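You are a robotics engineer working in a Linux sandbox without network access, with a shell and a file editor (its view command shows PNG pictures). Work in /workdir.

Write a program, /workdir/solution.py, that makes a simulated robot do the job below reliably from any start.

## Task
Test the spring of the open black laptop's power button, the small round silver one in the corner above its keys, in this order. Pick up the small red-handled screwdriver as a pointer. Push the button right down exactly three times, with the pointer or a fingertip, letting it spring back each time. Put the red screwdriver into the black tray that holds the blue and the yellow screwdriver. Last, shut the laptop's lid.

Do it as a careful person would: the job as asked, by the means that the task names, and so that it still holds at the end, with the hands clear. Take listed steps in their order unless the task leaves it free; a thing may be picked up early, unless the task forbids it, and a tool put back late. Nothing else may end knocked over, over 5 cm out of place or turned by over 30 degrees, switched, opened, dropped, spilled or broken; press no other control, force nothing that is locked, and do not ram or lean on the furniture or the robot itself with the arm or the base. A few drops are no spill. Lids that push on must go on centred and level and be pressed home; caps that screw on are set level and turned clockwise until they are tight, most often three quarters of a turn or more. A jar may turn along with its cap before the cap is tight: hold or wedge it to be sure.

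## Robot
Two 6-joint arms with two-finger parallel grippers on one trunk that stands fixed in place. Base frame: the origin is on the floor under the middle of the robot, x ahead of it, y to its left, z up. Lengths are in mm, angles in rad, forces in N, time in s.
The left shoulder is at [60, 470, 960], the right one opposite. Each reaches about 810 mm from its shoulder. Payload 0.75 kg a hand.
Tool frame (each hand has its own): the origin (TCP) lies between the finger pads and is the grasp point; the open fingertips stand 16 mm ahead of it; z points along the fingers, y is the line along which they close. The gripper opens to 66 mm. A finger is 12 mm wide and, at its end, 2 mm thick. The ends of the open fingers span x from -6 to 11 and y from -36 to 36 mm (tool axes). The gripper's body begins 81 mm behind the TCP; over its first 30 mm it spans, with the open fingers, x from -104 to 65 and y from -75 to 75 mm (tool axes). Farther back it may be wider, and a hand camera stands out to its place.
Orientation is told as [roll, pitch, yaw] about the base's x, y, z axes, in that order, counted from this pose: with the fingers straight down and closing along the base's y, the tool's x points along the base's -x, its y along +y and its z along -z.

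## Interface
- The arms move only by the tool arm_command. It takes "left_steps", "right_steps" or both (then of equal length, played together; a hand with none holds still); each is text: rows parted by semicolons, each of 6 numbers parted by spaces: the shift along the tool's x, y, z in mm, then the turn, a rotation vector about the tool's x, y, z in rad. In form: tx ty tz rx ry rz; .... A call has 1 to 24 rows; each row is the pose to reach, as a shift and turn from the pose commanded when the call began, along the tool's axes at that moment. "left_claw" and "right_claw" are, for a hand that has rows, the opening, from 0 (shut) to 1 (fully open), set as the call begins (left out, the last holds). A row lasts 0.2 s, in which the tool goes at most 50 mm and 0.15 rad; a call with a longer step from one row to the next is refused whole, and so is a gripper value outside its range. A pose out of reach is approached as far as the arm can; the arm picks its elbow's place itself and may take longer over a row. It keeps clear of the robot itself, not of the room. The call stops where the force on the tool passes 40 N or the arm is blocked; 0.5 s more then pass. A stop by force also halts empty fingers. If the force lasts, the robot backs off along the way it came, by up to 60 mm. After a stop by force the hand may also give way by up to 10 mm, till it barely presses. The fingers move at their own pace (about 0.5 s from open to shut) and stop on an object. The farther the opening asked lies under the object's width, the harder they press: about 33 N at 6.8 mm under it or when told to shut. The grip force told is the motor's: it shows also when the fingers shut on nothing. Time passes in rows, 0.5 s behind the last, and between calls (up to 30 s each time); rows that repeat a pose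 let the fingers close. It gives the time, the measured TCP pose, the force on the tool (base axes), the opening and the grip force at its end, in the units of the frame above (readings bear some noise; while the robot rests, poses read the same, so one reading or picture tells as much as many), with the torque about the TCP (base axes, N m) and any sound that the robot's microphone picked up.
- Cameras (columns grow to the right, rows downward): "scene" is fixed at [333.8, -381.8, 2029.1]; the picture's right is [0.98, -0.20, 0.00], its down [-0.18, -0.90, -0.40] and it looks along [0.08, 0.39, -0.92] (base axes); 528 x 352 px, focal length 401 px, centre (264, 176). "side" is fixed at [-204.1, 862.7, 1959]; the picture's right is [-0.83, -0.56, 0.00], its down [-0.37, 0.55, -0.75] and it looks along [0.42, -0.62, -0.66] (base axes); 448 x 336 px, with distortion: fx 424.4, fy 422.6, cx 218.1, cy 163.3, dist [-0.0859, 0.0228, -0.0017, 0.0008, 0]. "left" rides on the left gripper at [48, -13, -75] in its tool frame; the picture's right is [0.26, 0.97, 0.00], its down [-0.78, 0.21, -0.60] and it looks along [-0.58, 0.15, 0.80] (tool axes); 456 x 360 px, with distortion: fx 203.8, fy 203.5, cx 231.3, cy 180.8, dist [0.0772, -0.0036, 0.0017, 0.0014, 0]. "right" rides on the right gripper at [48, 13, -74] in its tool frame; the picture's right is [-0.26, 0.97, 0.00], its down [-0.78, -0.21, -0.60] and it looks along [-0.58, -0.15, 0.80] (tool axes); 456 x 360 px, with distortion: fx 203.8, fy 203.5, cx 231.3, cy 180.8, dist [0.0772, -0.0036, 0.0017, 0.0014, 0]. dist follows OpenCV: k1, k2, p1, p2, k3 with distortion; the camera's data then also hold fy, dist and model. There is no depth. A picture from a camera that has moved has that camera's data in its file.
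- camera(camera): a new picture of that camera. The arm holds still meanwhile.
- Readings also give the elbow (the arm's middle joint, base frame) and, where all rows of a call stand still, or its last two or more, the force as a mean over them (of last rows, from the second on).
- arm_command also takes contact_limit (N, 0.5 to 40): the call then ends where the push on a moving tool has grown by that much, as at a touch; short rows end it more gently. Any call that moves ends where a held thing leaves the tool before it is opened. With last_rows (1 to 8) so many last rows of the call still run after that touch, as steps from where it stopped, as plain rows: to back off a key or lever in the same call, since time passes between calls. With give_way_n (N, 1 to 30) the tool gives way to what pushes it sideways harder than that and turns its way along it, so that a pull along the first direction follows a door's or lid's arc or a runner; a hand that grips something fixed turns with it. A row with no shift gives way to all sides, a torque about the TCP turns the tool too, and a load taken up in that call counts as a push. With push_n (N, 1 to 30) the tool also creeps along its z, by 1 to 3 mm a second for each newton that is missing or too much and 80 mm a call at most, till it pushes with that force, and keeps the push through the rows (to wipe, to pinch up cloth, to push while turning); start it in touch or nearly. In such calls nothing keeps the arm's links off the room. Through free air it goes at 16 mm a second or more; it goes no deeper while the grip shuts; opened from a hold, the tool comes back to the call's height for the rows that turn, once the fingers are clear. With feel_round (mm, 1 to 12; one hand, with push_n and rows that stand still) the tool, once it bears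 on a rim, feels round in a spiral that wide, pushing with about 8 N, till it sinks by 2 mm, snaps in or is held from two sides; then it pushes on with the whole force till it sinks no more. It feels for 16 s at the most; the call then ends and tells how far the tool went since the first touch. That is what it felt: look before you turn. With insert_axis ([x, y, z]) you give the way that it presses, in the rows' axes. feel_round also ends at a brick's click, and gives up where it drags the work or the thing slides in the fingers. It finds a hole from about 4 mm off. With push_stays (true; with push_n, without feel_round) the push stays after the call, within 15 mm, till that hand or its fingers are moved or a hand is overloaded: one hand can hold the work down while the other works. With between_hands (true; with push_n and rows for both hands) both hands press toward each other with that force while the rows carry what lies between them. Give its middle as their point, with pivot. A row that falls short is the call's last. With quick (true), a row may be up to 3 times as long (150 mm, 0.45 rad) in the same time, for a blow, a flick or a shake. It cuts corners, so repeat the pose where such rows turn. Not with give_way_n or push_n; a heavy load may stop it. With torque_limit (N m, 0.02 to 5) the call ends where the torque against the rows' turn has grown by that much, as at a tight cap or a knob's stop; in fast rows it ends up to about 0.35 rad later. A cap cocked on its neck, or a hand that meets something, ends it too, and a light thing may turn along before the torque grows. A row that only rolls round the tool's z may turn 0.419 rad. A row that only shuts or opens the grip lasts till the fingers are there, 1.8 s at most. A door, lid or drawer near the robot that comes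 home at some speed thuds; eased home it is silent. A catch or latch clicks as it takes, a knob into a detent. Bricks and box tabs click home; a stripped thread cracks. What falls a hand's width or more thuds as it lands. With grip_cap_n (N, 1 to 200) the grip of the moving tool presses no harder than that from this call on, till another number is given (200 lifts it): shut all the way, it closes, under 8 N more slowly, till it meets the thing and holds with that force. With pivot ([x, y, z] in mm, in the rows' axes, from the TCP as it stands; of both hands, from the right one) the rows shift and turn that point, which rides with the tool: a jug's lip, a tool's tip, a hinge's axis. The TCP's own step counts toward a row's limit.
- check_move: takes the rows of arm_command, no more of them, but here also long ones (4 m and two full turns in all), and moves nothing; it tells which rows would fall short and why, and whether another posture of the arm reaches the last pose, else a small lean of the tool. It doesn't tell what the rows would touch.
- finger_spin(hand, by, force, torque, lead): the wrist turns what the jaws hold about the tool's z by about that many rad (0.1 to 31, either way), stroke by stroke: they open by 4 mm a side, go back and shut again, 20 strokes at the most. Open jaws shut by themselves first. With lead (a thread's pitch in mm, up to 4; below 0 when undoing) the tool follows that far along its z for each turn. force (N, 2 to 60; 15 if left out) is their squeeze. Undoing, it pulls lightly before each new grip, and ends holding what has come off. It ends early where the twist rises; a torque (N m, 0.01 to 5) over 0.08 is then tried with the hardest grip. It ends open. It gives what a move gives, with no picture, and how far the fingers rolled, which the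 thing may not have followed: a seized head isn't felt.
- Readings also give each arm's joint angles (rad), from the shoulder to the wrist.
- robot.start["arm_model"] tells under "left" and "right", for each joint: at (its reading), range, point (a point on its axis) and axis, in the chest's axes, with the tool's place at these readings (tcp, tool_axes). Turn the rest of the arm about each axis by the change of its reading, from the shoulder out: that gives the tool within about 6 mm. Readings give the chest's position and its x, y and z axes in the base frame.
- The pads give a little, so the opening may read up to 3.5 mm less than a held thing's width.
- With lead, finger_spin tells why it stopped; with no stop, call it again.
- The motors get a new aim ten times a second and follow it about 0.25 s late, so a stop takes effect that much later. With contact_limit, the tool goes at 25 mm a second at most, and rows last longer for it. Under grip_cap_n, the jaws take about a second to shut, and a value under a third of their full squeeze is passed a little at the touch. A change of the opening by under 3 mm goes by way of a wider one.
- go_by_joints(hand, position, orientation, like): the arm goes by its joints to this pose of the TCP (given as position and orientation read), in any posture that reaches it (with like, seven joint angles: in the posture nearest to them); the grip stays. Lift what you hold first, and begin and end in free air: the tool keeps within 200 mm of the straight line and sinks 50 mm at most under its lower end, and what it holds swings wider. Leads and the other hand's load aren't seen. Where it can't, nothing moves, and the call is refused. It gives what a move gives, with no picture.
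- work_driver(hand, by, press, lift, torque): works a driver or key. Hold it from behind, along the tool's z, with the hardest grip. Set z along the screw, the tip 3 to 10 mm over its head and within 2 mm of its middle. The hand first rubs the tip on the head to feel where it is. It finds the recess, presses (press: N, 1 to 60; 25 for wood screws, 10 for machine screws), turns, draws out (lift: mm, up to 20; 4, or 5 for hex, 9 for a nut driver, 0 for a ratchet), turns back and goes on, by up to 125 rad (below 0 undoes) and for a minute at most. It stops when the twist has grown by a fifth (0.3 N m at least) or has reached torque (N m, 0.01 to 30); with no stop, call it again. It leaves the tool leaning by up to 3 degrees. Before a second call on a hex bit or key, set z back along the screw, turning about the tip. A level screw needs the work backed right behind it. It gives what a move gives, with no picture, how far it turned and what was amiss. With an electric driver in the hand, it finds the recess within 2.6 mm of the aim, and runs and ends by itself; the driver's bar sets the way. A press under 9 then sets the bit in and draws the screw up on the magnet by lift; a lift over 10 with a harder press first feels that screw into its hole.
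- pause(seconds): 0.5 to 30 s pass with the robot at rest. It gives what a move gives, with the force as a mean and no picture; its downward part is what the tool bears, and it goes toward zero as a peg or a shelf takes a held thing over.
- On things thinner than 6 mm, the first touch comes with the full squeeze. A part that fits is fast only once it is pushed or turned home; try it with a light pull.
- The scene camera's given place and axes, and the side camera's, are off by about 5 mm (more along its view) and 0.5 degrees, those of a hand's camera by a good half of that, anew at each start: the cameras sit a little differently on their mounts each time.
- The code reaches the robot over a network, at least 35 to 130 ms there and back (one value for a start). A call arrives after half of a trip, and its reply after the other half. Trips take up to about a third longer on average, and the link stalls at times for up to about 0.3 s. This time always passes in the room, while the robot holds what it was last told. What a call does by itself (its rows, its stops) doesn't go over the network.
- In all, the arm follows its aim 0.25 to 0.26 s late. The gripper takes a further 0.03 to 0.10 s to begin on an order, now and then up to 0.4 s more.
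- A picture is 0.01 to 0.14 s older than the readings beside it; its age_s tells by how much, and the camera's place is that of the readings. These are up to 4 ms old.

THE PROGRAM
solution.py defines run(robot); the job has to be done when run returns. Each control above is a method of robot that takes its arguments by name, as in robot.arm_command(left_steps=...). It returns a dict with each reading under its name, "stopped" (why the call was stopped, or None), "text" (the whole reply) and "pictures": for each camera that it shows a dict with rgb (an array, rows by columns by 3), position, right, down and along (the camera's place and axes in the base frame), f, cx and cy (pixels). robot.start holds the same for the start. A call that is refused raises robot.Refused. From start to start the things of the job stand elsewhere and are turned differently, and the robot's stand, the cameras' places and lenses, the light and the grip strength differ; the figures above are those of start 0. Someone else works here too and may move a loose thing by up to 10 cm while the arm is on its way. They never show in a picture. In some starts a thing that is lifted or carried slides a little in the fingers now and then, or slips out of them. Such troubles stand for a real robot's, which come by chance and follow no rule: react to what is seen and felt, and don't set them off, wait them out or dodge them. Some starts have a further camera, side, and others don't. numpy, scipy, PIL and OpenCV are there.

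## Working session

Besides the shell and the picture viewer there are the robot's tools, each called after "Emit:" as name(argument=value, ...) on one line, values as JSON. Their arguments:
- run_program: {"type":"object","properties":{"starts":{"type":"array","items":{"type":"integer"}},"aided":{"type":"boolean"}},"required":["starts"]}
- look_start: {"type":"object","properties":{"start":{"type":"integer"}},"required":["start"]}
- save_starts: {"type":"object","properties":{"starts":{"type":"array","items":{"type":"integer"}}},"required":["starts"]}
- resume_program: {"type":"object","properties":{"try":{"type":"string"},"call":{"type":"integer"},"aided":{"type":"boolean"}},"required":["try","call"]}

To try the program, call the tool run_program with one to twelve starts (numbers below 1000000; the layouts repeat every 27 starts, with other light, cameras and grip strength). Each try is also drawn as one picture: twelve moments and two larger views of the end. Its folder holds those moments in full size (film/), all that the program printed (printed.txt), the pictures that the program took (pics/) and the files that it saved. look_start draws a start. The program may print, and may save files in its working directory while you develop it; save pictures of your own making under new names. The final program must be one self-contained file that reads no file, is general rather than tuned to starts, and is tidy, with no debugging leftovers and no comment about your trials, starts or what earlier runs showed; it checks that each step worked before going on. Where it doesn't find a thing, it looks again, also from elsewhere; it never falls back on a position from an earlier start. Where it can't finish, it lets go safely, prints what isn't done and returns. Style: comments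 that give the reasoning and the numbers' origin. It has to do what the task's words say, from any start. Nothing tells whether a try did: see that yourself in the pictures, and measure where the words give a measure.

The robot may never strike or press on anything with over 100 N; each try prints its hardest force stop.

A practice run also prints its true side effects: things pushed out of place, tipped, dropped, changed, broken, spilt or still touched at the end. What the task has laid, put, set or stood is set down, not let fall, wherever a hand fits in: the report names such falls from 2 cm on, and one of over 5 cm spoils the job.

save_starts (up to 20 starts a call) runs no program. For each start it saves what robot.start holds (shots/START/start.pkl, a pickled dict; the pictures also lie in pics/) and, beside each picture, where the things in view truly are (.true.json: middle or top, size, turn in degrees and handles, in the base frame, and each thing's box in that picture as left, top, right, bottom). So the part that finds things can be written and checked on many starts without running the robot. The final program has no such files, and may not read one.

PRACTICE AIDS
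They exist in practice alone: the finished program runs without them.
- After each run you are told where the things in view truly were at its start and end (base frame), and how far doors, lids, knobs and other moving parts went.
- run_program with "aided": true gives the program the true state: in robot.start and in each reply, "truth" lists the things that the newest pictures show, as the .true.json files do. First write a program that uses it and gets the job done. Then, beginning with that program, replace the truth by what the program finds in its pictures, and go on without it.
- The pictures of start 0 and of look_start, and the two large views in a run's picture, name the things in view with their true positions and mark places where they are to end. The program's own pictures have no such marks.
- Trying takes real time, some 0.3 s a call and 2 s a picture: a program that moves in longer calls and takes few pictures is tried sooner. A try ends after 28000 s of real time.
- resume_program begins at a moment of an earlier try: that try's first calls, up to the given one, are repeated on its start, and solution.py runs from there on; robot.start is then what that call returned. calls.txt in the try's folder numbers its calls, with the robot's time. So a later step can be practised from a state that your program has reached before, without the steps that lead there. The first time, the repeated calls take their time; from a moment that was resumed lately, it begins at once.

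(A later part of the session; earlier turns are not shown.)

```bash
cd /workdir && ls && wc -l src/* && cat src/a_head.py src/b_arm.py
```

```text
dev
geo.py
ident.py
lv.py
mont.py
pics
runs
shots
solution.py
src
start0
summ.py
t1.py
t2.py
t3.py
t4.py
t5.py
t6.py
t7.py
t8.py
v
vl.py
  100 src/a_head.py
  229 src/b_arm.py
   76 src/c_room.py
   98 src/d2_models.py
  194 src/d_view.py
  301 src/e_job.py
   29 src/x_dev.py
   46 src/y_aided.py
 1073 total
"""Test a laptop's power button with a screwdriver, stow the screwdriver, shut the lid."""

import itertools
from collections import namedtuple

import cv2
import numpy as np
from scipy.spatial.transform import Rotation

# ----------------------------------------------------------------------------
# Sizes of the things (mm), measured on the things themselves
# ----------------------------------------------------------------------------
BENCH_Z = 880.0

# Screwdriver frame: origin in the middle of the cap's end face, x toward the tip.
DRIVER_LENGTH = 154.0
DRIVER_RADIUS, CAP_RADIUS, SHAFT_RADIUS = 6.3, 5.9, 1.6
CAP_END, BAND_START, BAND_END, NOSE_END = 12.2, 50.3, 89.0, 97.0

# Tray frame: origin on the bench under its middle, x along its length.
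TRAY_HALF = np.array([93.0, 58.0])
TRAY_WALL, TRAY_FLOOR, TRAY_HEIGHT = 6.0, 4.0, 39.0

# Laptop frame: origin on the deck under the button's middle, x toward the lid, y along
# the hinge to the left.
DECK_Z = 905.0
DECK_X, DECK_Y = (-200.0, 24.0), (-31.0, 276.0)
BUTTON_RADIUS, BUTTON_TOP = 6.1, 2.0
KEY_PITCH = 19.05
HINGE = np.array([18.4, 0.0, 5.0])
LID_LENGTH, LID_FRONT, LID_BACK = 220.0, -2.0, 6.0
LID_OPEN = np.radians(85.3)

X_AXIS, Y_AXIS, UP = np.eye(3)


class Trouble(Exception):
    """A step cannot be finished."""


class Dropped(Exception):
    """The screwdriver has left the fingers."""


# ----------------------------------------------------------------------------
# Poses are 4 x 4 matrices
# ----------------------------------------------------------------------------
def turn(x=0.0, y=0.0, z=0.0):
    """The rotation matrix of a rotation vector."""
    return Rotation.from_rotvec([x, y, z]).as_matrix()


def pose(place=(0.0, 0.0, 0.0), axes=None):
    result = np.eye(4)
    result[:3, 3] = place
    if axes is not None:
        result[:3, :3] = axes
    return result


def apply(frame, points):
    return np.asarray(points, float) @ frame[:3, :3].T + frame[:3, 3]


def shifted(frame, shift):
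    return pose(frame[:3, 3] + shift, frame[:3, :3])


def backed(tool, distance):
    """A tool pose drawn back along its fingers."""
    return shifted(tool, -distance * tool[:3, 2])


def heading(frame):
    return np.arctan2(frame[1, 0], frame[0, 0])


def flat(x, y, z, yaw):
    return pose((x, y, z), turn(z=yaw))


def lying(driver):
    """A screwdriver's frame laid level on the bench."""
    return flat(*driver[:2, 3], BENCH_Z + DRIVER_RADIUS, heading(driver))


def angle_between(a, b):
    return Rotation.from_matrix(a[:3, :3].T @ b[:3, :3]).magnitude()


def wrap(angle):
    return (angle + np.pi) % (2 * np.pi) - np.pi


def unit(vector):
    return np.asarray(vector, float) / np.linalg.norm(vector, axis=-1, keepdims=True)


inverse = np.linalg.inv


# ----------------------------------------------------------------------------
# The arms
# ----------------------------------------------------------------------------
FINGERS_DOWN = np.diag([-1.0, 1.0, -1.0])
FINGERTIP = 16.0
FULL_GAP = 66.0

# Links as robot.start["arm_model"] gives them. Joints: waist, shoulder, elbow, forearm
# roll, wrist pitch, hand roll.
UPPER_ARM = np.array([60.0, 0.0, 300.0])
FOREARM, HAND = 300.0, 199.7
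WRIST_TO_TOOL = turn(y=-np.pi / 2) @ FINGERS_DOWN
# Shoulder to wrist is 606 mm at full stretch; near that the force readings blow up.
REACH = 583.0
# The joints' ranges less a margin; the wrist pitch also keeps off its singularity at 0.
JOINT_LOW = np.array([-2.9, -1.7, 0.1, -2.8, 0.28, -2.98])
JOINT_HIGH = np.array([2.9, 1.17, 3.0, 2.8, 2.1, 2.98])
# Friction: how far a joint's aim must lead it to move it down or up its range (rad),
# measured by stepping each joint to and fro. The shoulder's 0.038 is 2 cm at the tool.
LEAD_FALLING = np.array([-0.003, -0.038, -0.001, 0.001, -0.006, -0.006])
LEAD_RISING = np.array([0.002, 0.000, 0.014, 0.009, 0.004, 0.004])


def eased(count):
    """Shares of a way, in `count` steps that set off and end gently."""
    return 0.5 - 0.5 * np.cos(np.linspace(0, np.pi, count + 1)[1:])


class Arm:
    """One arm, steered joint by joint so that each joint's friction is allowed for."""

    def __init__(self, link, side):
        self.link, self.side = link, side
        model = link.reading["arm_model"][side]
        self.shoulder = np.add(link.reading["chest position"], model["point"][1])
        # The left arm counts its three roll joints the other way round.
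        mirror = np.sign(model["axis"][0][2])
        self.signs = np.array([mirror, 1, 1, mirror, 1, mirror])
        self.aim = self.joints
        self.bias = np.zeros(6)
        self.holding = False

    @property
    def tool(self):
        reading = self.link.reading
        axes = Rotation.from_euler("xyz", reading[self.side + "_orientation"]).as_matrix()
        return pose(reading[self.side + "_position"], axes @ FINGERS_DOWN)

    @property
    def joints(self):
        return np.delete(self.link.reading[self.side + "_joint angles"], 2) * self.signs

    @property
    def gap(self):
        return self.link.reading[self.side + "_finger_gap"]

    def forward(self, q):
        axes = turn(z=q[0]) @ turn(y=q[1])
        elbow = self.shoulder + axes @ UPPER_ARM
        axes = axes @ turn(y=q[2] - np.pi / 2)
        wrist = elbow + FOREARM * axes[:, 0]
        axes = axes @ turn(x=q[3]) @ turn(y=q[4]) @ turn(x=q[5]) @ WRIST_TO_TOOL
        return pose(wrist + HAND * axes[:, 2], axes)

    def stretch(self, tool):
        return np.linalg.norm(tool[:3, 3] - HAND * tool[:3, 2] - self.shoulder)

    def solve(self, tool, near=None):
        """Joint angles for a tool pose, elbow up; a pose too far off is drawn in."""
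        wrist = tool[:3, 3] - HAND * tool[:3, 2] - self.shoulder
        span = min(np.linalg.norm(wrist), REACH + 12)
        upper = np.linalg.norm(UPPER_ARM)
        rise = np.arctan2(wrist[2], np.hypot(wrist[0], wrist[1]))
        at_shoulder = np.arccos((upper**2 + span**2 - FOREARM**2) / (2 * upper * span))
        at_wrist = np.arccos((FOREARM**2 + span**2 - upper**2) / (2 * FOREARM * span))
        waist, dip = np.arctan2(wrist[1], wrist[0]), at_wrist - rise
        shoulder = np.arctan2(UPPER_ARM[2], UPPER_ARM[0]) - rise - at_shoulder
        rest = (turn(z=waist) @ turn(y=dip)).T @ tool[:3, :3] @ WRIST_TO_TOOL.T
        q = np.array([waist, shoulder, dip + np.pi / 2 - shoulder,
                      np.arctan2(rest[1, 0], -rest[2, 0]),
                      np.arccos(np.clip(rest[0, 0], -1, 1)),
                      np.arctan2(rest[0, 1], rest[0, 2])])
        return q if near is None else near + wrap(q - near)

    def reaches(self, tool):
        if self.stretch(tool) > REACH:
            return False
        q = self.solve(tool)
        return bool(np.all(q > JOINT_LOW) and np.all(q < JOINT_HIGH))

    def line(self, goal, step):
        """Joint angles that take the tool straight to a near goal, at about `step` mm a row."""
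        start, end = self.joints, self.solve(goal, self.joints)
        origin = self.forward(start)[:3, 3]
        count = max(np.linalg.norm(goal[:3, 3] - origin) / step, np.abs(end - start).max() / 0.08)
        path = []
        for share in eased(int(count) + 2):
            between = start + share * (end - start)
            place = origin + share * (goal[:3, 3] - origin)
            path.append(self.solve(pose(place, self.forward(between)[:3, :3]), between))
        return path

    def sweep(self, start, end, step=25.0):
        """Joint angles that go evenly from start to end: no limit or singularity lies between."""
        distance = np.linalg.norm(self.forward(end)[:3, 3] - self.forward(start)[:3, 3])
        count = max(distance / step, np.abs(end - start).max() / 0.09)
        return [start + share * (end - start) for share in eased(int(count) + 2)]

    def move(self, goal, step=15.0, gap=None):
        """Go straight to a near tool pose through free air."""
        for _ in range(3):
            if self.follow(self.line(goal, step), gap):
                return
        raise Trouble(f"the {self.side} arm is held up on its way")

    def follow(self, path, gap=None, touching=False):
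        """Lead the joints along a path. False if the robot stopped on the way."""
        start = previous = self.joints
        lead, aims = self.aim - start, []
        for q in path:
            # The lead changes sides within a few mrad of a reversal; a joint that is to
            # stay put keeps the lead it has.
            lead = np.clip(lead + 10 * (q - previous),
                           LEAD_FALLING + self.bias, LEAD_RISING + self.bias)
            aims.append(q + lead)
            previous = q
        arrived = self.send(aims, gap)
        if arrived and not touching:
            # What is left over after a free move is sag, which the next move makes up for.
            moved = np.abs(path[-1] - start) > 0.004
            self.bias = np.clip(self.bias + 0.4 * moved * (path[-1] - self.joints), -0.03, 0.03)
        return arrived

    def send(self, aims, gap=None):
        """Give the motors these aims, cut into rows and calls that the robot accepts."""
        rows, previous = [], self.aim
        for q in aims:
            a, b = self.forward(previous), self.forward(q)
            parts = int(max(np.linalg.norm(b[:3, 3] - a[:3, 3]) / 40, angle_between(a, b) / 0.11)) + 1
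            rows += [previous + (q - previous) * k / parts for k in range(1, parts + 1)]
            previous = q
        rows.append(previous)
        for first in range(0, len(rows), 20):
            batch = rows[first:first + 20]
            origin = inverse(self.forward(self.aim))
            steps = [origin @ self.forward(q) for q in batch]
            steps = [np.r_[s[:3, 3], Rotation.from_matrix(s[:3, :3]).as_rotvec()] for s in steps]
            order = {self.side + "_steps": "; ".join(" ".join(f"{v:.5f}" for v in s) for s in steps)}
            if gap is not None and first == 0:
                order[self.side + "_claw"] = gap / FULL_GAP
            reply = self.link.call("arm_command", **order)
            cut_short = bool(reply["stopped"]) or "out of reach" in reply["text"]
            # After a stop the robot takes up the pose that it has got to as its command.
            self.aim = self.joints if cut_short else batch[-1]
            self.check_grip()
            if cut_short:
                return False
        return True

    def check_grip(self):
        # The handle reads 12 mm; on the shaft or on nothing the fingers shut further.
        if self.holding and self.gap < 8:
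            self.holding = False
            raise Dropped

    def set_gap(self, gap):
        self.send([self.aim] * 3, gap)

    @property
    def lever(self):
        return np.linalg.norm((self.tool[:3, 3] - self.shoulder)[:2])

    def stroke(self, rise, step=3.0):
        """Move the aim up (or down, below 0) by the shoulder alone.

        The bench is about level with the shoulder, so this stroke is all but vertical, and
        it is soft: some 0.5 N for each mm that the aim lies beyond what the tool touches.
        """
        count = int(abs(rise) / step) + 1
        change = np.array([0, -rise / self.lever, 0, 0, 0, 0])
        return self.send([self.aim + change * k / count for k in range(1, count + 1)])

    def held_up(self):
        """How far (mm) the tool stays above where a free downward stroke would have left it."""
        free = self.joints
        free[1] = self.aim[1] - self.bias[1] - LEAD_RISING[1]
        return self.tool[2, 3] - self.forward(free)[2, 3]

    def touch_down(self, limit, firm=4.5, step=4.0, until=lambda: False):
        """Lower the tool until it is held up by `firm` mm. False if it meets nothing."""
        floor = self.tool[2, 3] - limit
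        while self.held_up() < firm and not until():
            # After a lift the aim first has to cross the shoulder's dead band.
            slack = min(self.held_up() + 4, 0)
            if self.tool[2, 3] < floor or not self.stroke(slack - step, step=2.0):
                return False
            note("   stroke", self.tool[2, 3], self.held_up(), self.link.clicks, self.link.reading[self.side + "_force"])  #dev
        return True

    def ease(self):
        """Take the push off what the tool touches; the shoulder's friction keeps it there."""
        self.stroke(self.held_up() + 1)

    def lift(self, height):
        """Take the tool straight up off what it touches, without the dip of an ordinary move."""
        goal = self.tool[2, 3] + height
        slack = self.held_up() + self.lever * (LEAD_RISING[1] - LEAD_FALLING[1])
        self.stroke(height + max(slack, 0), step=6.0)
        for _ in range(3):
            if self.tool[2, 3] < goal - 3:
                self.stroke(goal - self.tool[2, 3] + 1)


class Link:
    """The robot, its latest readings and the clicks that it has heard."""

    def __init__(self, robot):
        self.robot, self.reading = robot, dict(robot.start)
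        self.clicks = 0

    def call(self, control, **order):
        reply = getattr(self.robot, control)(**order)
        self.reading.update(reply)
        for line in reply["text"].splitlines():
            if line.startswith("heard"):
                self.clicks += line.count("click")
        return reply
```

```bash
cd /workdir && cat src/c_room.py src/d_view.py src/d2_models.py
```

```text
# ----------------------------------------------------------------------------
# Clearance between the hand and the things on the bench
# ----------------------------------------------------------------------------
def hand_outline(gap):
    """Points on the hand's outline in the tool frame, taken from pictures of it."""
    points = []
    # Each finger widens from its tip to 27 mm either way and 27 mm thick.
    for share in np.linspace(0, 1, 6):
        depth, width, thick = FINGERTIP - 64 * share, 6 + 21 * share, 2 + 25 * share
        points += [(x * width, y * (gap / 2 + thick), depth) for x in (-1, 0, 1) for y in (-1, 1)]
    # The fingers' rail, the hand camera, the bracket opposite it, and the wrist.
    points += itertools.product((-27, 22), np.linspace(-77, 77, 7), (-76, -100))
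    points += itertools.product((45, 65), (-24, 0, 24), (-70, -92))
    points += itertools.product((-60, -90, -116), (-24, 24), (-97, -135))
    points += itertools.product((-38, 38), (-38, 38), (-140, -180, -225))
    return np.array(points, float)


def driver_outline(first=0.0):
    """Points along the screwdriver's axis in its own frame."""
    return np.outer(np.linspace(first, DRIVER_LENGTH, 10), (1, 0, 0))


def box_distance(points, frame, low, high):
    local = apply(inverse(frame), points)
    beyond = np.maximum(np.subtract(low, local), local - np.asarray(high))
    return (np.linalg.norm(np.maximum(beyond, 0), axis=1) + np.minimum(beyond.max(axis=1), 0)).min()


def lid_frame(laptop, angle):
    """Origin on the hinge, -x out along the lid, z out of the lid's back."""
    return laptop @ pose(HINGE, turn(y=angle))


def laptop_distance(points, laptop, lid_angle=LID_OPEN):
    base = box_distance(points, laptop, (DECK_X[0], DECK_Y[0], -25), (DECK_X[1], DECK_Y[1], 0))
    lid = box_distance(points, lid_frame(laptop, lid_angle),
                       (-LID_LENGTH, DECK_Y[0], LID_FRONT), (0, DECK_Y[1], LID_BACK))
    return min(base, lid)


def tray_distance(points, tray):
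    """Distance to the tray's walls, taken 5 mm higher for scraps that lie on the rim."""
    (x, y), top = TRAY_HALF, TRAY_HEIGHT + 5
    walls = [((-x, -y, 0), (x, -y + TRAY_WALL, top)), ((-x, y - TRAY_WALL, 0), (x, y, top)),
             ((-x, -y, 0), (-x + TRAY_WALL, y, top)), ((x - TRAY_WALL, -y, 0), (x, y, top))]
    return min(box_distance(points, tray, low, high) for low, high in walls)


def grip_frame(station, pitch=0.0, roll=0.0, skew=0.0):
    """The tool's pose in the frame of a lying screwdriver, for a grip `station` mm from the cap.

    Without skew the cap is on the hand camera's side. The shut fingers' lowest corner
    (6 mm along, 8 mm across) is on the bench.
    """
    axes = turn(z=skew) @ turn(x=roll) @ turn(y=pitch) @ FINGERS_DOWN
    depth = (DRIVER_RADIUS - 6 * abs(axes[2, 0]) - 8 * abs(axes[2, 1])) / -axes[2, 2]
    return pose((station, 0, 0), axes) @ pose((0, 0, depth - FINGERTIP))


def cap_lowest(driver):
    """The lowest point of the cap's rim: what touches the button."""
    axis = driver[:3, 0]
    return driver[:3, 3] - (DRIVER_RADIUS - 0.5) * unit(UP - axis * axis[2])


def pointer_axes(azimuth, dip, roll):
    """Tool axes for fingers that point `dip` below level, cap side down, rolled about themselves."""
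    return turn(z=azimuth) @ turn(y=dip - np.pi / 2) @ FINGERS_DOWN @ turn(z=roll)


def pointing(axes, held, target):
    """The tool pose with these axes that puts the cap of the held screwdriver on the target."""
    return pose(target - cap_lowest(pose(axes=axes) @ held), axes)


# ----------------------------------------------------------------------------
# Pictures
# ----------------------------------------------------------------------------
# Corners of a finger's two convex parts, in the tool frame with y counted from its pad.
FINGER_PARTS = (
    ((5, 1, 15), (-5, 1, 15), (5, 2, 15), (21, 6, -44), (21, 22, -44), (-27, 7, -44),
     (-27, 27, -44), (-27, 8, -66)),
    ((22, 8, -44), (23, 30, -44), (25, 25, -52), (16, 42, -56), (10, 45, -60), (-27, 27, -44),
     (-27, 8, -70), (20, 6, -70), (-27, 60, -70)))


class View:
    """A picture, its camera and the colour measures that the models are matched against."""

    def __init__(self, picture):
        axes = np.transpose([picture[key] for key in ("right", "down", "along")])
        self.frame = pose(picture["position"], axes)
        self.place = self.frame[:3, 3]
        self.focal = (picture["f"], picture.get("fy", picture["f"]))
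        self.centre = (picture["cx"], picture["cy"])
        self.dist = [float(k) for k in picture.get("dist", np.zeros(5))]
        rgb = np.asarray(picture["rgb"], np.float32)
        r, g, b = np.moveaxis(rgb, 2, 0)
        # "red" is weighted so that the wooden bench reads about 0 under any colour cast.
        # "pale" is high for silver and white, and low for wood, colours and black.
        self.measures = {"light": (r + g + b) / 3, "red": r - g - 0.7 * np.maximum(g - b, 0),
                         "pale": 1.5 * rgb.min(axis=2) - 0.5 * rgb.max(axis=2),
                         "blue": b - r, "yellow": g - b}
        self.hidden = np.zeros(r.shape, np.uint8)
        self.blurred = {}

    def pixels(self, poses, points):
        """Columns and rows (poses x points) of a model's points; -99 outside the lens' field."""
        to_camera = (inverse(self.frame) @ poses).astype(np.float32)
        points = np.column_stack([points, np.ones(len(points))]).astype(np.float32).T
        depth = np.maximum(to_camera[:, 2] @ points, 1e-3)
        x, y = to_camera[:, 0] @ points / depth, to_camera[:, 1] @ points / depth
        square = np.minimum(x * x + y * y, 9)
        k1, k2, p1, p2, k3 = self.dist
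        gain = 1 + square * (k1 + square * (k2 + square * k3)) + 2 * (p1 * y + p2 * x)
        column = self.focal[0] * (x * gain + p2 * square) + self.centre[0]
        row = self.focal[1] * (y * gain + p1 * square) + self.centre[1]
        column[square >= 9] = -99
        return column, row

    def pixel_size(self, point):
        """The width (mm) that one pixel covers at a point."""
        return np.linalg.norm(point - self.place) / self.focal[0]

    def shows(self, point, margin):
        """Whether any of the bench within `margin` of a point is in the picture."""
        around = [(x, y, 0) for x in (-margin, 0, margin) for y in (-margin, 0, margin)]
        return not np.isnan(self.sample("light", 0.7, pose(point)[None], around)).all()

    def sample(self, measure, blur, poses, points):
        """A measure at a model's points (poses x points); NaN where the picture lacks them."""
        if (measure, blur) not in self.blurred:
            image = cv2.GaussianBlur(self.measures[measure], (0, 0), blur)
            self.blurred[measure, blur] = np.where(self.hidden, np.float32(np.nan), image)
        return cv2.remap(self.blurred[measure, blur], *self.pixels(poses, points), cv2.INTER_LINEAR,
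                         borderMode=cv2.BORDER_CONSTANT, borderValue=np.nan)

    def hide(self, frame, points, margin=3):
        """Leave out what lies within the outline of these points."""
        corners = np.vstack(self.pixels(frame[None], points)).T
        corners = corners[corners[:, 0] != -99].round().astype(np.int32)
        if len(corners) > 2:
            hull = cv2.convexHull(corners)
            cv2.fillConvexPoly(self.hidden, hull, 1)
            cv2.polylines(self.hidden, [hull], True, 1, 2 * margin)
            self.blurred.clear()

    def hide_fingers(self, tool, gap):
        for side, part in itertools.product((-1, 1), FINGER_PARTS):
            self.hide(tool, np.add(part, (0, gap / 2, 0)) * (1, side, 1))

    def hide_driver(self, driver):
        for first, last, radius in ((0, NOSE_END, DRIVER_RADIUS), (NOSE_END, DRIVER_LENGTH, 2)):
            self.hide(driver, [(x, radius * np.cos(a), radius * np.sin(a))
                               for x in (first, last) for a in np.arange(12) * np.pi / 6])

    def hide_arm(self, arm):
        tool = arm.tool
        joints = [arm.shoulder, np.array(arm.link.reading[arm.side + "_elbow"]),
                  backed(tool, HAND)[:3, 3], backed(tool, 60)[:3, 3]]
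        cube = 40 * np.array(list(itertools.product((-1, 1), repeat=3)))
        for a, b in zip(joints, joints[1:]):
            self.hide(pose(), np.vstack([a + cube, b + cube]), 1)
        self.hide(tool, hand_outline(arm.gap), 1)


class Cues:
    """What a thing should look like from one place: pairs of points that differ in a measure.

    `grain` is the coarseness in pixels: a coarse model is found from farther off, a fine
    one is more exact.
    """

    def __init__(self, view, model, frame, grain):
        self.view, self.blur, self.pairs = view, 0.7 * grain, []
        self.eye = apply(inverse(frame), view.place)
        self.step = grain / view.focal[0]
        model(self)

    def add(self, weight, measure, contrast, high, low):
        """The measure is higher at `high` than at `low`; by `contrast`, it counts half."""
        self.pairs.append((weight, measure, contrast, high, low))

    def edge(self, weight, measure, contrast, points, along, rising):
        """An edge through points, running `along`; the measure is higher on the `rising` side."""
        rays = points - self.eye
        across = unit(np.cross(along, rays))
        across *= np.sign(np.sum(across * rising, axis=1, keepdims=True))
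        across *= self.step * np.linalg.norm(rays, axis=1, keepdims=True)
        self.add(weight, measure, contrast, points + across, points - across)

    def parts(self, poses):
        """Each cue's agreement (-1 to 1) for each pose; what isn't seen counts 0."""
        result = []
        for _, measure, contrast, high, low in self.pairs:
            values = self.view.sample(measure, self.blur, poses, np.vstack([high, low]))
            rise = np.nan_to_num(values[:, :len(high)] - values[:, len(high):])
            result.append(np.mean(rise / (np.abs(rise) + contrast), axis=1))
        return np.array(result)

    def score(self, poses):
        weights = np.array([pair[0] for pair in self.pairs])
        batches = [self.parts(poses[first:first + 2000]) for first in range(0, len(poses), 2000)]
        return weights @ np.hstack(batches) / weights.sum()


def refine(view, model, guess, spread, grains=(4, 2, 1), pivot=(0, 0, 0)):
    """The pose near a guess at which a model fits the picture best, and its score.

    `spread` is the guess' uncertainty along and about its own axes (mm, degrees). The search
    is a differential evolution, which gets over the false fits of repeating patterns.
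    """
    random = np.random.default_rng(0)
    scale = np.array(spread) * np.repeat((1, np.pi / 180), 3)

    def poses(steps):
        moves = np.tile(np.eye(4), (len(steps), 1, 1))
        moves[:, :3, :3] = Rotation.from_rotvec(steps[:, 3:] * scale[3:]).as_matrix()
        moves[:, :3, 3] = steps[:, :3] * scale[:3] + pivot - moves[:, :3, :3] @ pivot
        return guess @ moves

    def merit(steps):
        return cues.score(poses(steps)) - 0.004 * np.sum(steps**2, axis=1)

    size, best = 80, guess
    steps = 1.2 * random.normal(size=(4000, 6))
    for grain in grains:
        cues = Cues(view, model, best, grain)
        merits = merit(steps)
        order = np.argsort(-merits)[:size]
        steps, merits = steps[order], merits[order]
        for _ in range(40):
            leaders = np.argsort(-merits)[random.integers(size // 5, size=size)]
            a, b = random.integers(size, size=(2, size))
            trials = steps + random.uniform(0.4, 1, (size, 1)) * (steps[leaders] - steps + steps[a] - steps[b])
            gained = merit(trials)
            better = gained > merits
            steps[better], merits[better] = trials[better], gained[better]
        best = poses(steps[[merits.argmax()]])[0]
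        # A scatter round the survivors lets the next, finer model move on.
        steps = np.vstack([steps, np.repeat(steps, 10, axis=0) + 0.15 * random.normal(size=(10 * size, 6))])
        steps = steps[np.r_[merits.argmax(), size:len(steps)]]
    return best, cues.score(best[None])[0]


def search(view, thing, area):
    """The best fit of a level thing anywhere in an area ((x, y) lowest, (x, y) highest)."""
    middle = pose(thing.middle)
    tile = np.arange(-50, 50, thing.step) + thing.step / 2
    shifts = np.array([pose((x, y, 0)) for x in tile for y in tile])
    finds = []
    # Tile by tile, since a thing looks different from near by and from far off.
    for x, y in itertools.product(*(np.arange(low + 50, high + 50, 100) for low, high in zip(*area))):
        if not view.shows((x, y, thing.height), margin=50):
            continue
        grain = max(1, round(0.8 * thing.step / view.pixel_size((x, y, thing.height))))
        best = []
        for yaw in np.radians(thing.yaws):
            centred = flat(x, y, thing.height, yaw) @ inverse(middle)
            scores = Cues(view, thing.model, centred, grain).score(shifts @ centred)
            best.append((scores.max(), shifts[scores.argmax()] @ centred, grain))
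        finds.append(max(best, key=lambda find: find[0]))
    finds.sort(key=lambda find: -find[0])
    # A hand camera may be tilted by some degrees against its reading, a fixed one hardly.
    tilt = 3 if view.place[2] < 1500 else 0.5
    fits = [refine(view, thing.model, frame, (thing.step, thing.step, 3 * tilt, tilt, tilt, 5),
                   (grain, (grain + 1) / 2, 1), thing.middle) for _, frame, grain in finds[:3]]
    return max(fits, key=lambda fit: fit[1], default=(None, 0))


# ----------------------------------------------------------------------------
# What the things look like
# ----------------------------------------------------------------------------
def driver_model(cues, on_bench=True):
    """A silver cap, a black grip, a red band and a bright shaft."""
    facing = unit(cues.eye * (0, 1, 1))
    side = np.cross(X_AXIS, facing)

    def flanks(first, last, radius, sign=1):
        outward = np.repeat([side, -side], 8, axis=0)
        stations = np.tile(np.linspace(first, last, 8), 2)
        return np.outer(stations, X_AXIS) + radius * outward, X_AXIS, -sign * outward

    def ring(station, radius, sign=1):
        angles = np.linspace(-0.9, 0.9, 7)
        outward = np.outer(np.cos(angles), facing) + np.outer(np.sin(angles), side)
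        return station * X_AXIS + radius * outward, np.cross(X_AXIS, outward), sign * X_AXIS

    cues.edge(3, "red", 25, *flanks(BAND_START + 3, BAND_END - 5, DRIVER_RADIUS))
    cues.edge(1, "red", 25, *ring(BAND_START, DRIVER_RADIUS))
    cues.edge(1, "red", 25, *ring(BAND_END, DRIVER_RADIUS, -1))
    cues.edge(1, "light", 30, *ring(CAP_END, DRIVER_RADIUS, -1))
    cues.edge(1 if on_bench else 3, "pale", 20, *flanks(2, CAP_END - 1, CAP_RADIUS))
    if on_bench:
        cues.edge(2, "light", 30, *flanks(CAP_END + 3, BAND_START - 3, DRIVER_RADIUS, -1))
    else:
        cues.edge(1, "pale", 20, *flanks(NOSE_END + 6, DRIVER_LENGTH - 10, SHAFT_RADIUS))
        cues.edge(1, "pale", 20, *ring(DRIVER_LENGTH - 2, 0.3, -1))


def held_model(cues):
    driver_model(cues, on_bench=False)


def box_outline(eye, frame, low, high):
    """A box's outline as seen from the eye: points on it, its directions, the ways out."""
    eye, bounds, points, along, outward = apply(inverse(frame), eye), np.array([low, high]), [], [], []
    for run, (a, b) in enumerate(((1, 2), (0, 2), (0, 1))):
        for i, j in itertools.product((0, 1), repeat=2):
            out = np.zeros(3)
            out[[a, b]] = 2 * i - 1, 2 * j - 1
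            # An edge is on the outline where just one of its two faces is turned to the eye.
            if (out[a] * (eye[a] - bounds[i, a]) > 0) != (out[b] * (eye[b] - bounds[j, b]) > 0):
                for share in np.arange(low[run] + 6, high[run] - 5, 14):
                    point = np.full(3, share, float)
                    point[[a, b]] = bounds[i, a], bounds[j, b]
                    points.append(point)
                    along.append(np.eye(3)[run])
                    outward.append(out)
    return apply(frame, points), along @ frame[:3, :3].T, outward @ frame[:3, :3].T


def tray_model(cues):
    """A black box on the lighter bench, its walls darker than its rim."""
    (x, y), wall = TRAY_HALF, TRAY_WALL
    cues.edge(3, "light", 30, *box_outline(cues.eye, pose(), (-x, -y, 0), (x, y, TRAY_HEIGHT)))
    rim = box_outline(1e4 * UP, pose(), (wall - x, wall - y, TRAY_HEIGHT - 0.1), (x - wall, y - wall, TRAY_HEIGHT))
    cues.edge(1, "light", 15, *rim)


# The keys' letters, row by row from the right; "-" and "'" lie off the lattice.
LETTERS = np.delete([(-20.2 - 19.15 * row, 34.3 + KEY_PITCH * column - 5.05 * row, 1.2)
                     for row in range(4) for column in range(2 * (row == 3), 12)], [1, 25], axis=0)


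def keys_model(cues):
    """White letters on black keys, and beside them the round button, lighter than the deck."""
    marks = LETTERS
    if cues.step * np.linalg.norm(cues.eye) < 1.5:
        # Where a letter covers many pixels it takes several probes; near ones count double.
        near = np.vstack([LETTERS, LETTERS[LETTERS[:, 1] < 100]])
        marks = np.vstack([near + (x, y, 0) for x in (-2.7, 0, 2.7) for y in (-1, 1)])
    for axis in (X_AXIS, Y_AXIS):
        between = axis * KEY_PITCH / 2
        cues.add(1, "light", 40, np.vstack([marks, marks]), np.vstack([marks + between, marks - between]))
    angles = np.arange(24) * np.pi / 12
    outward = np.column_stack([np.cos(angles), np.sin(angles), 0 * angles])
    rim = BUTTON_RADIUS * outward + np.outer(np.where(outward @ cues.eye < 0, 1.8, 0.7), UP)
    cues.edge(0.5, "light", 10, rim, np.cross(UP, outward), -outward)
    cues.edge(0.5, "yellow", 6, rim, np.cross(UP, outward), -outward)


def laptop_model(cues):
    keys_model(cues)
    cues.add(0.7, "light", 15, LETTERS, LETTERS * (1, 1, 0) - 85 * X_AXIS)
    cues.edge(2, "light", 30, *box_outline(cues.eye, pose(), *BASE_BOX))
    cues.edge(2, "light", 30, *box_outline(cues.eye, lid_frame(pose(), LID_OPEN), *LID_BOX))

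BASE_BOX = (DECK_X[0], DECK_Y[0], -22), (DECK_X[1], DECK_Y[1], 0)
LID_BOX = (-LID_LENGTH, DECK_Y[0], LID_FRONT), (0, DECK_Y[1], LID_BACK)

Thing = namedtuple("Thing", "name model height middle yaws step enough")
DRIVER = Thing("the red screwdriver", driver_model, BENCH_Z + DRIVER_RADIUS, (45, 0, 0), range(0, 360, 12), 6.25, 0.35)
TRAY = Thing("the tray", tray_model, BENCH_Z, (0, 0, 0), range(-90, 90, 10), 10, 0.35)
LAPTOP = Thing("the laptop", laptop_model, DECK_Z, (-50, 123, 0), range(-40, 41, 5), 12.5, 0.25)
WORK_AREA = (300, -700), (800, 400)
```

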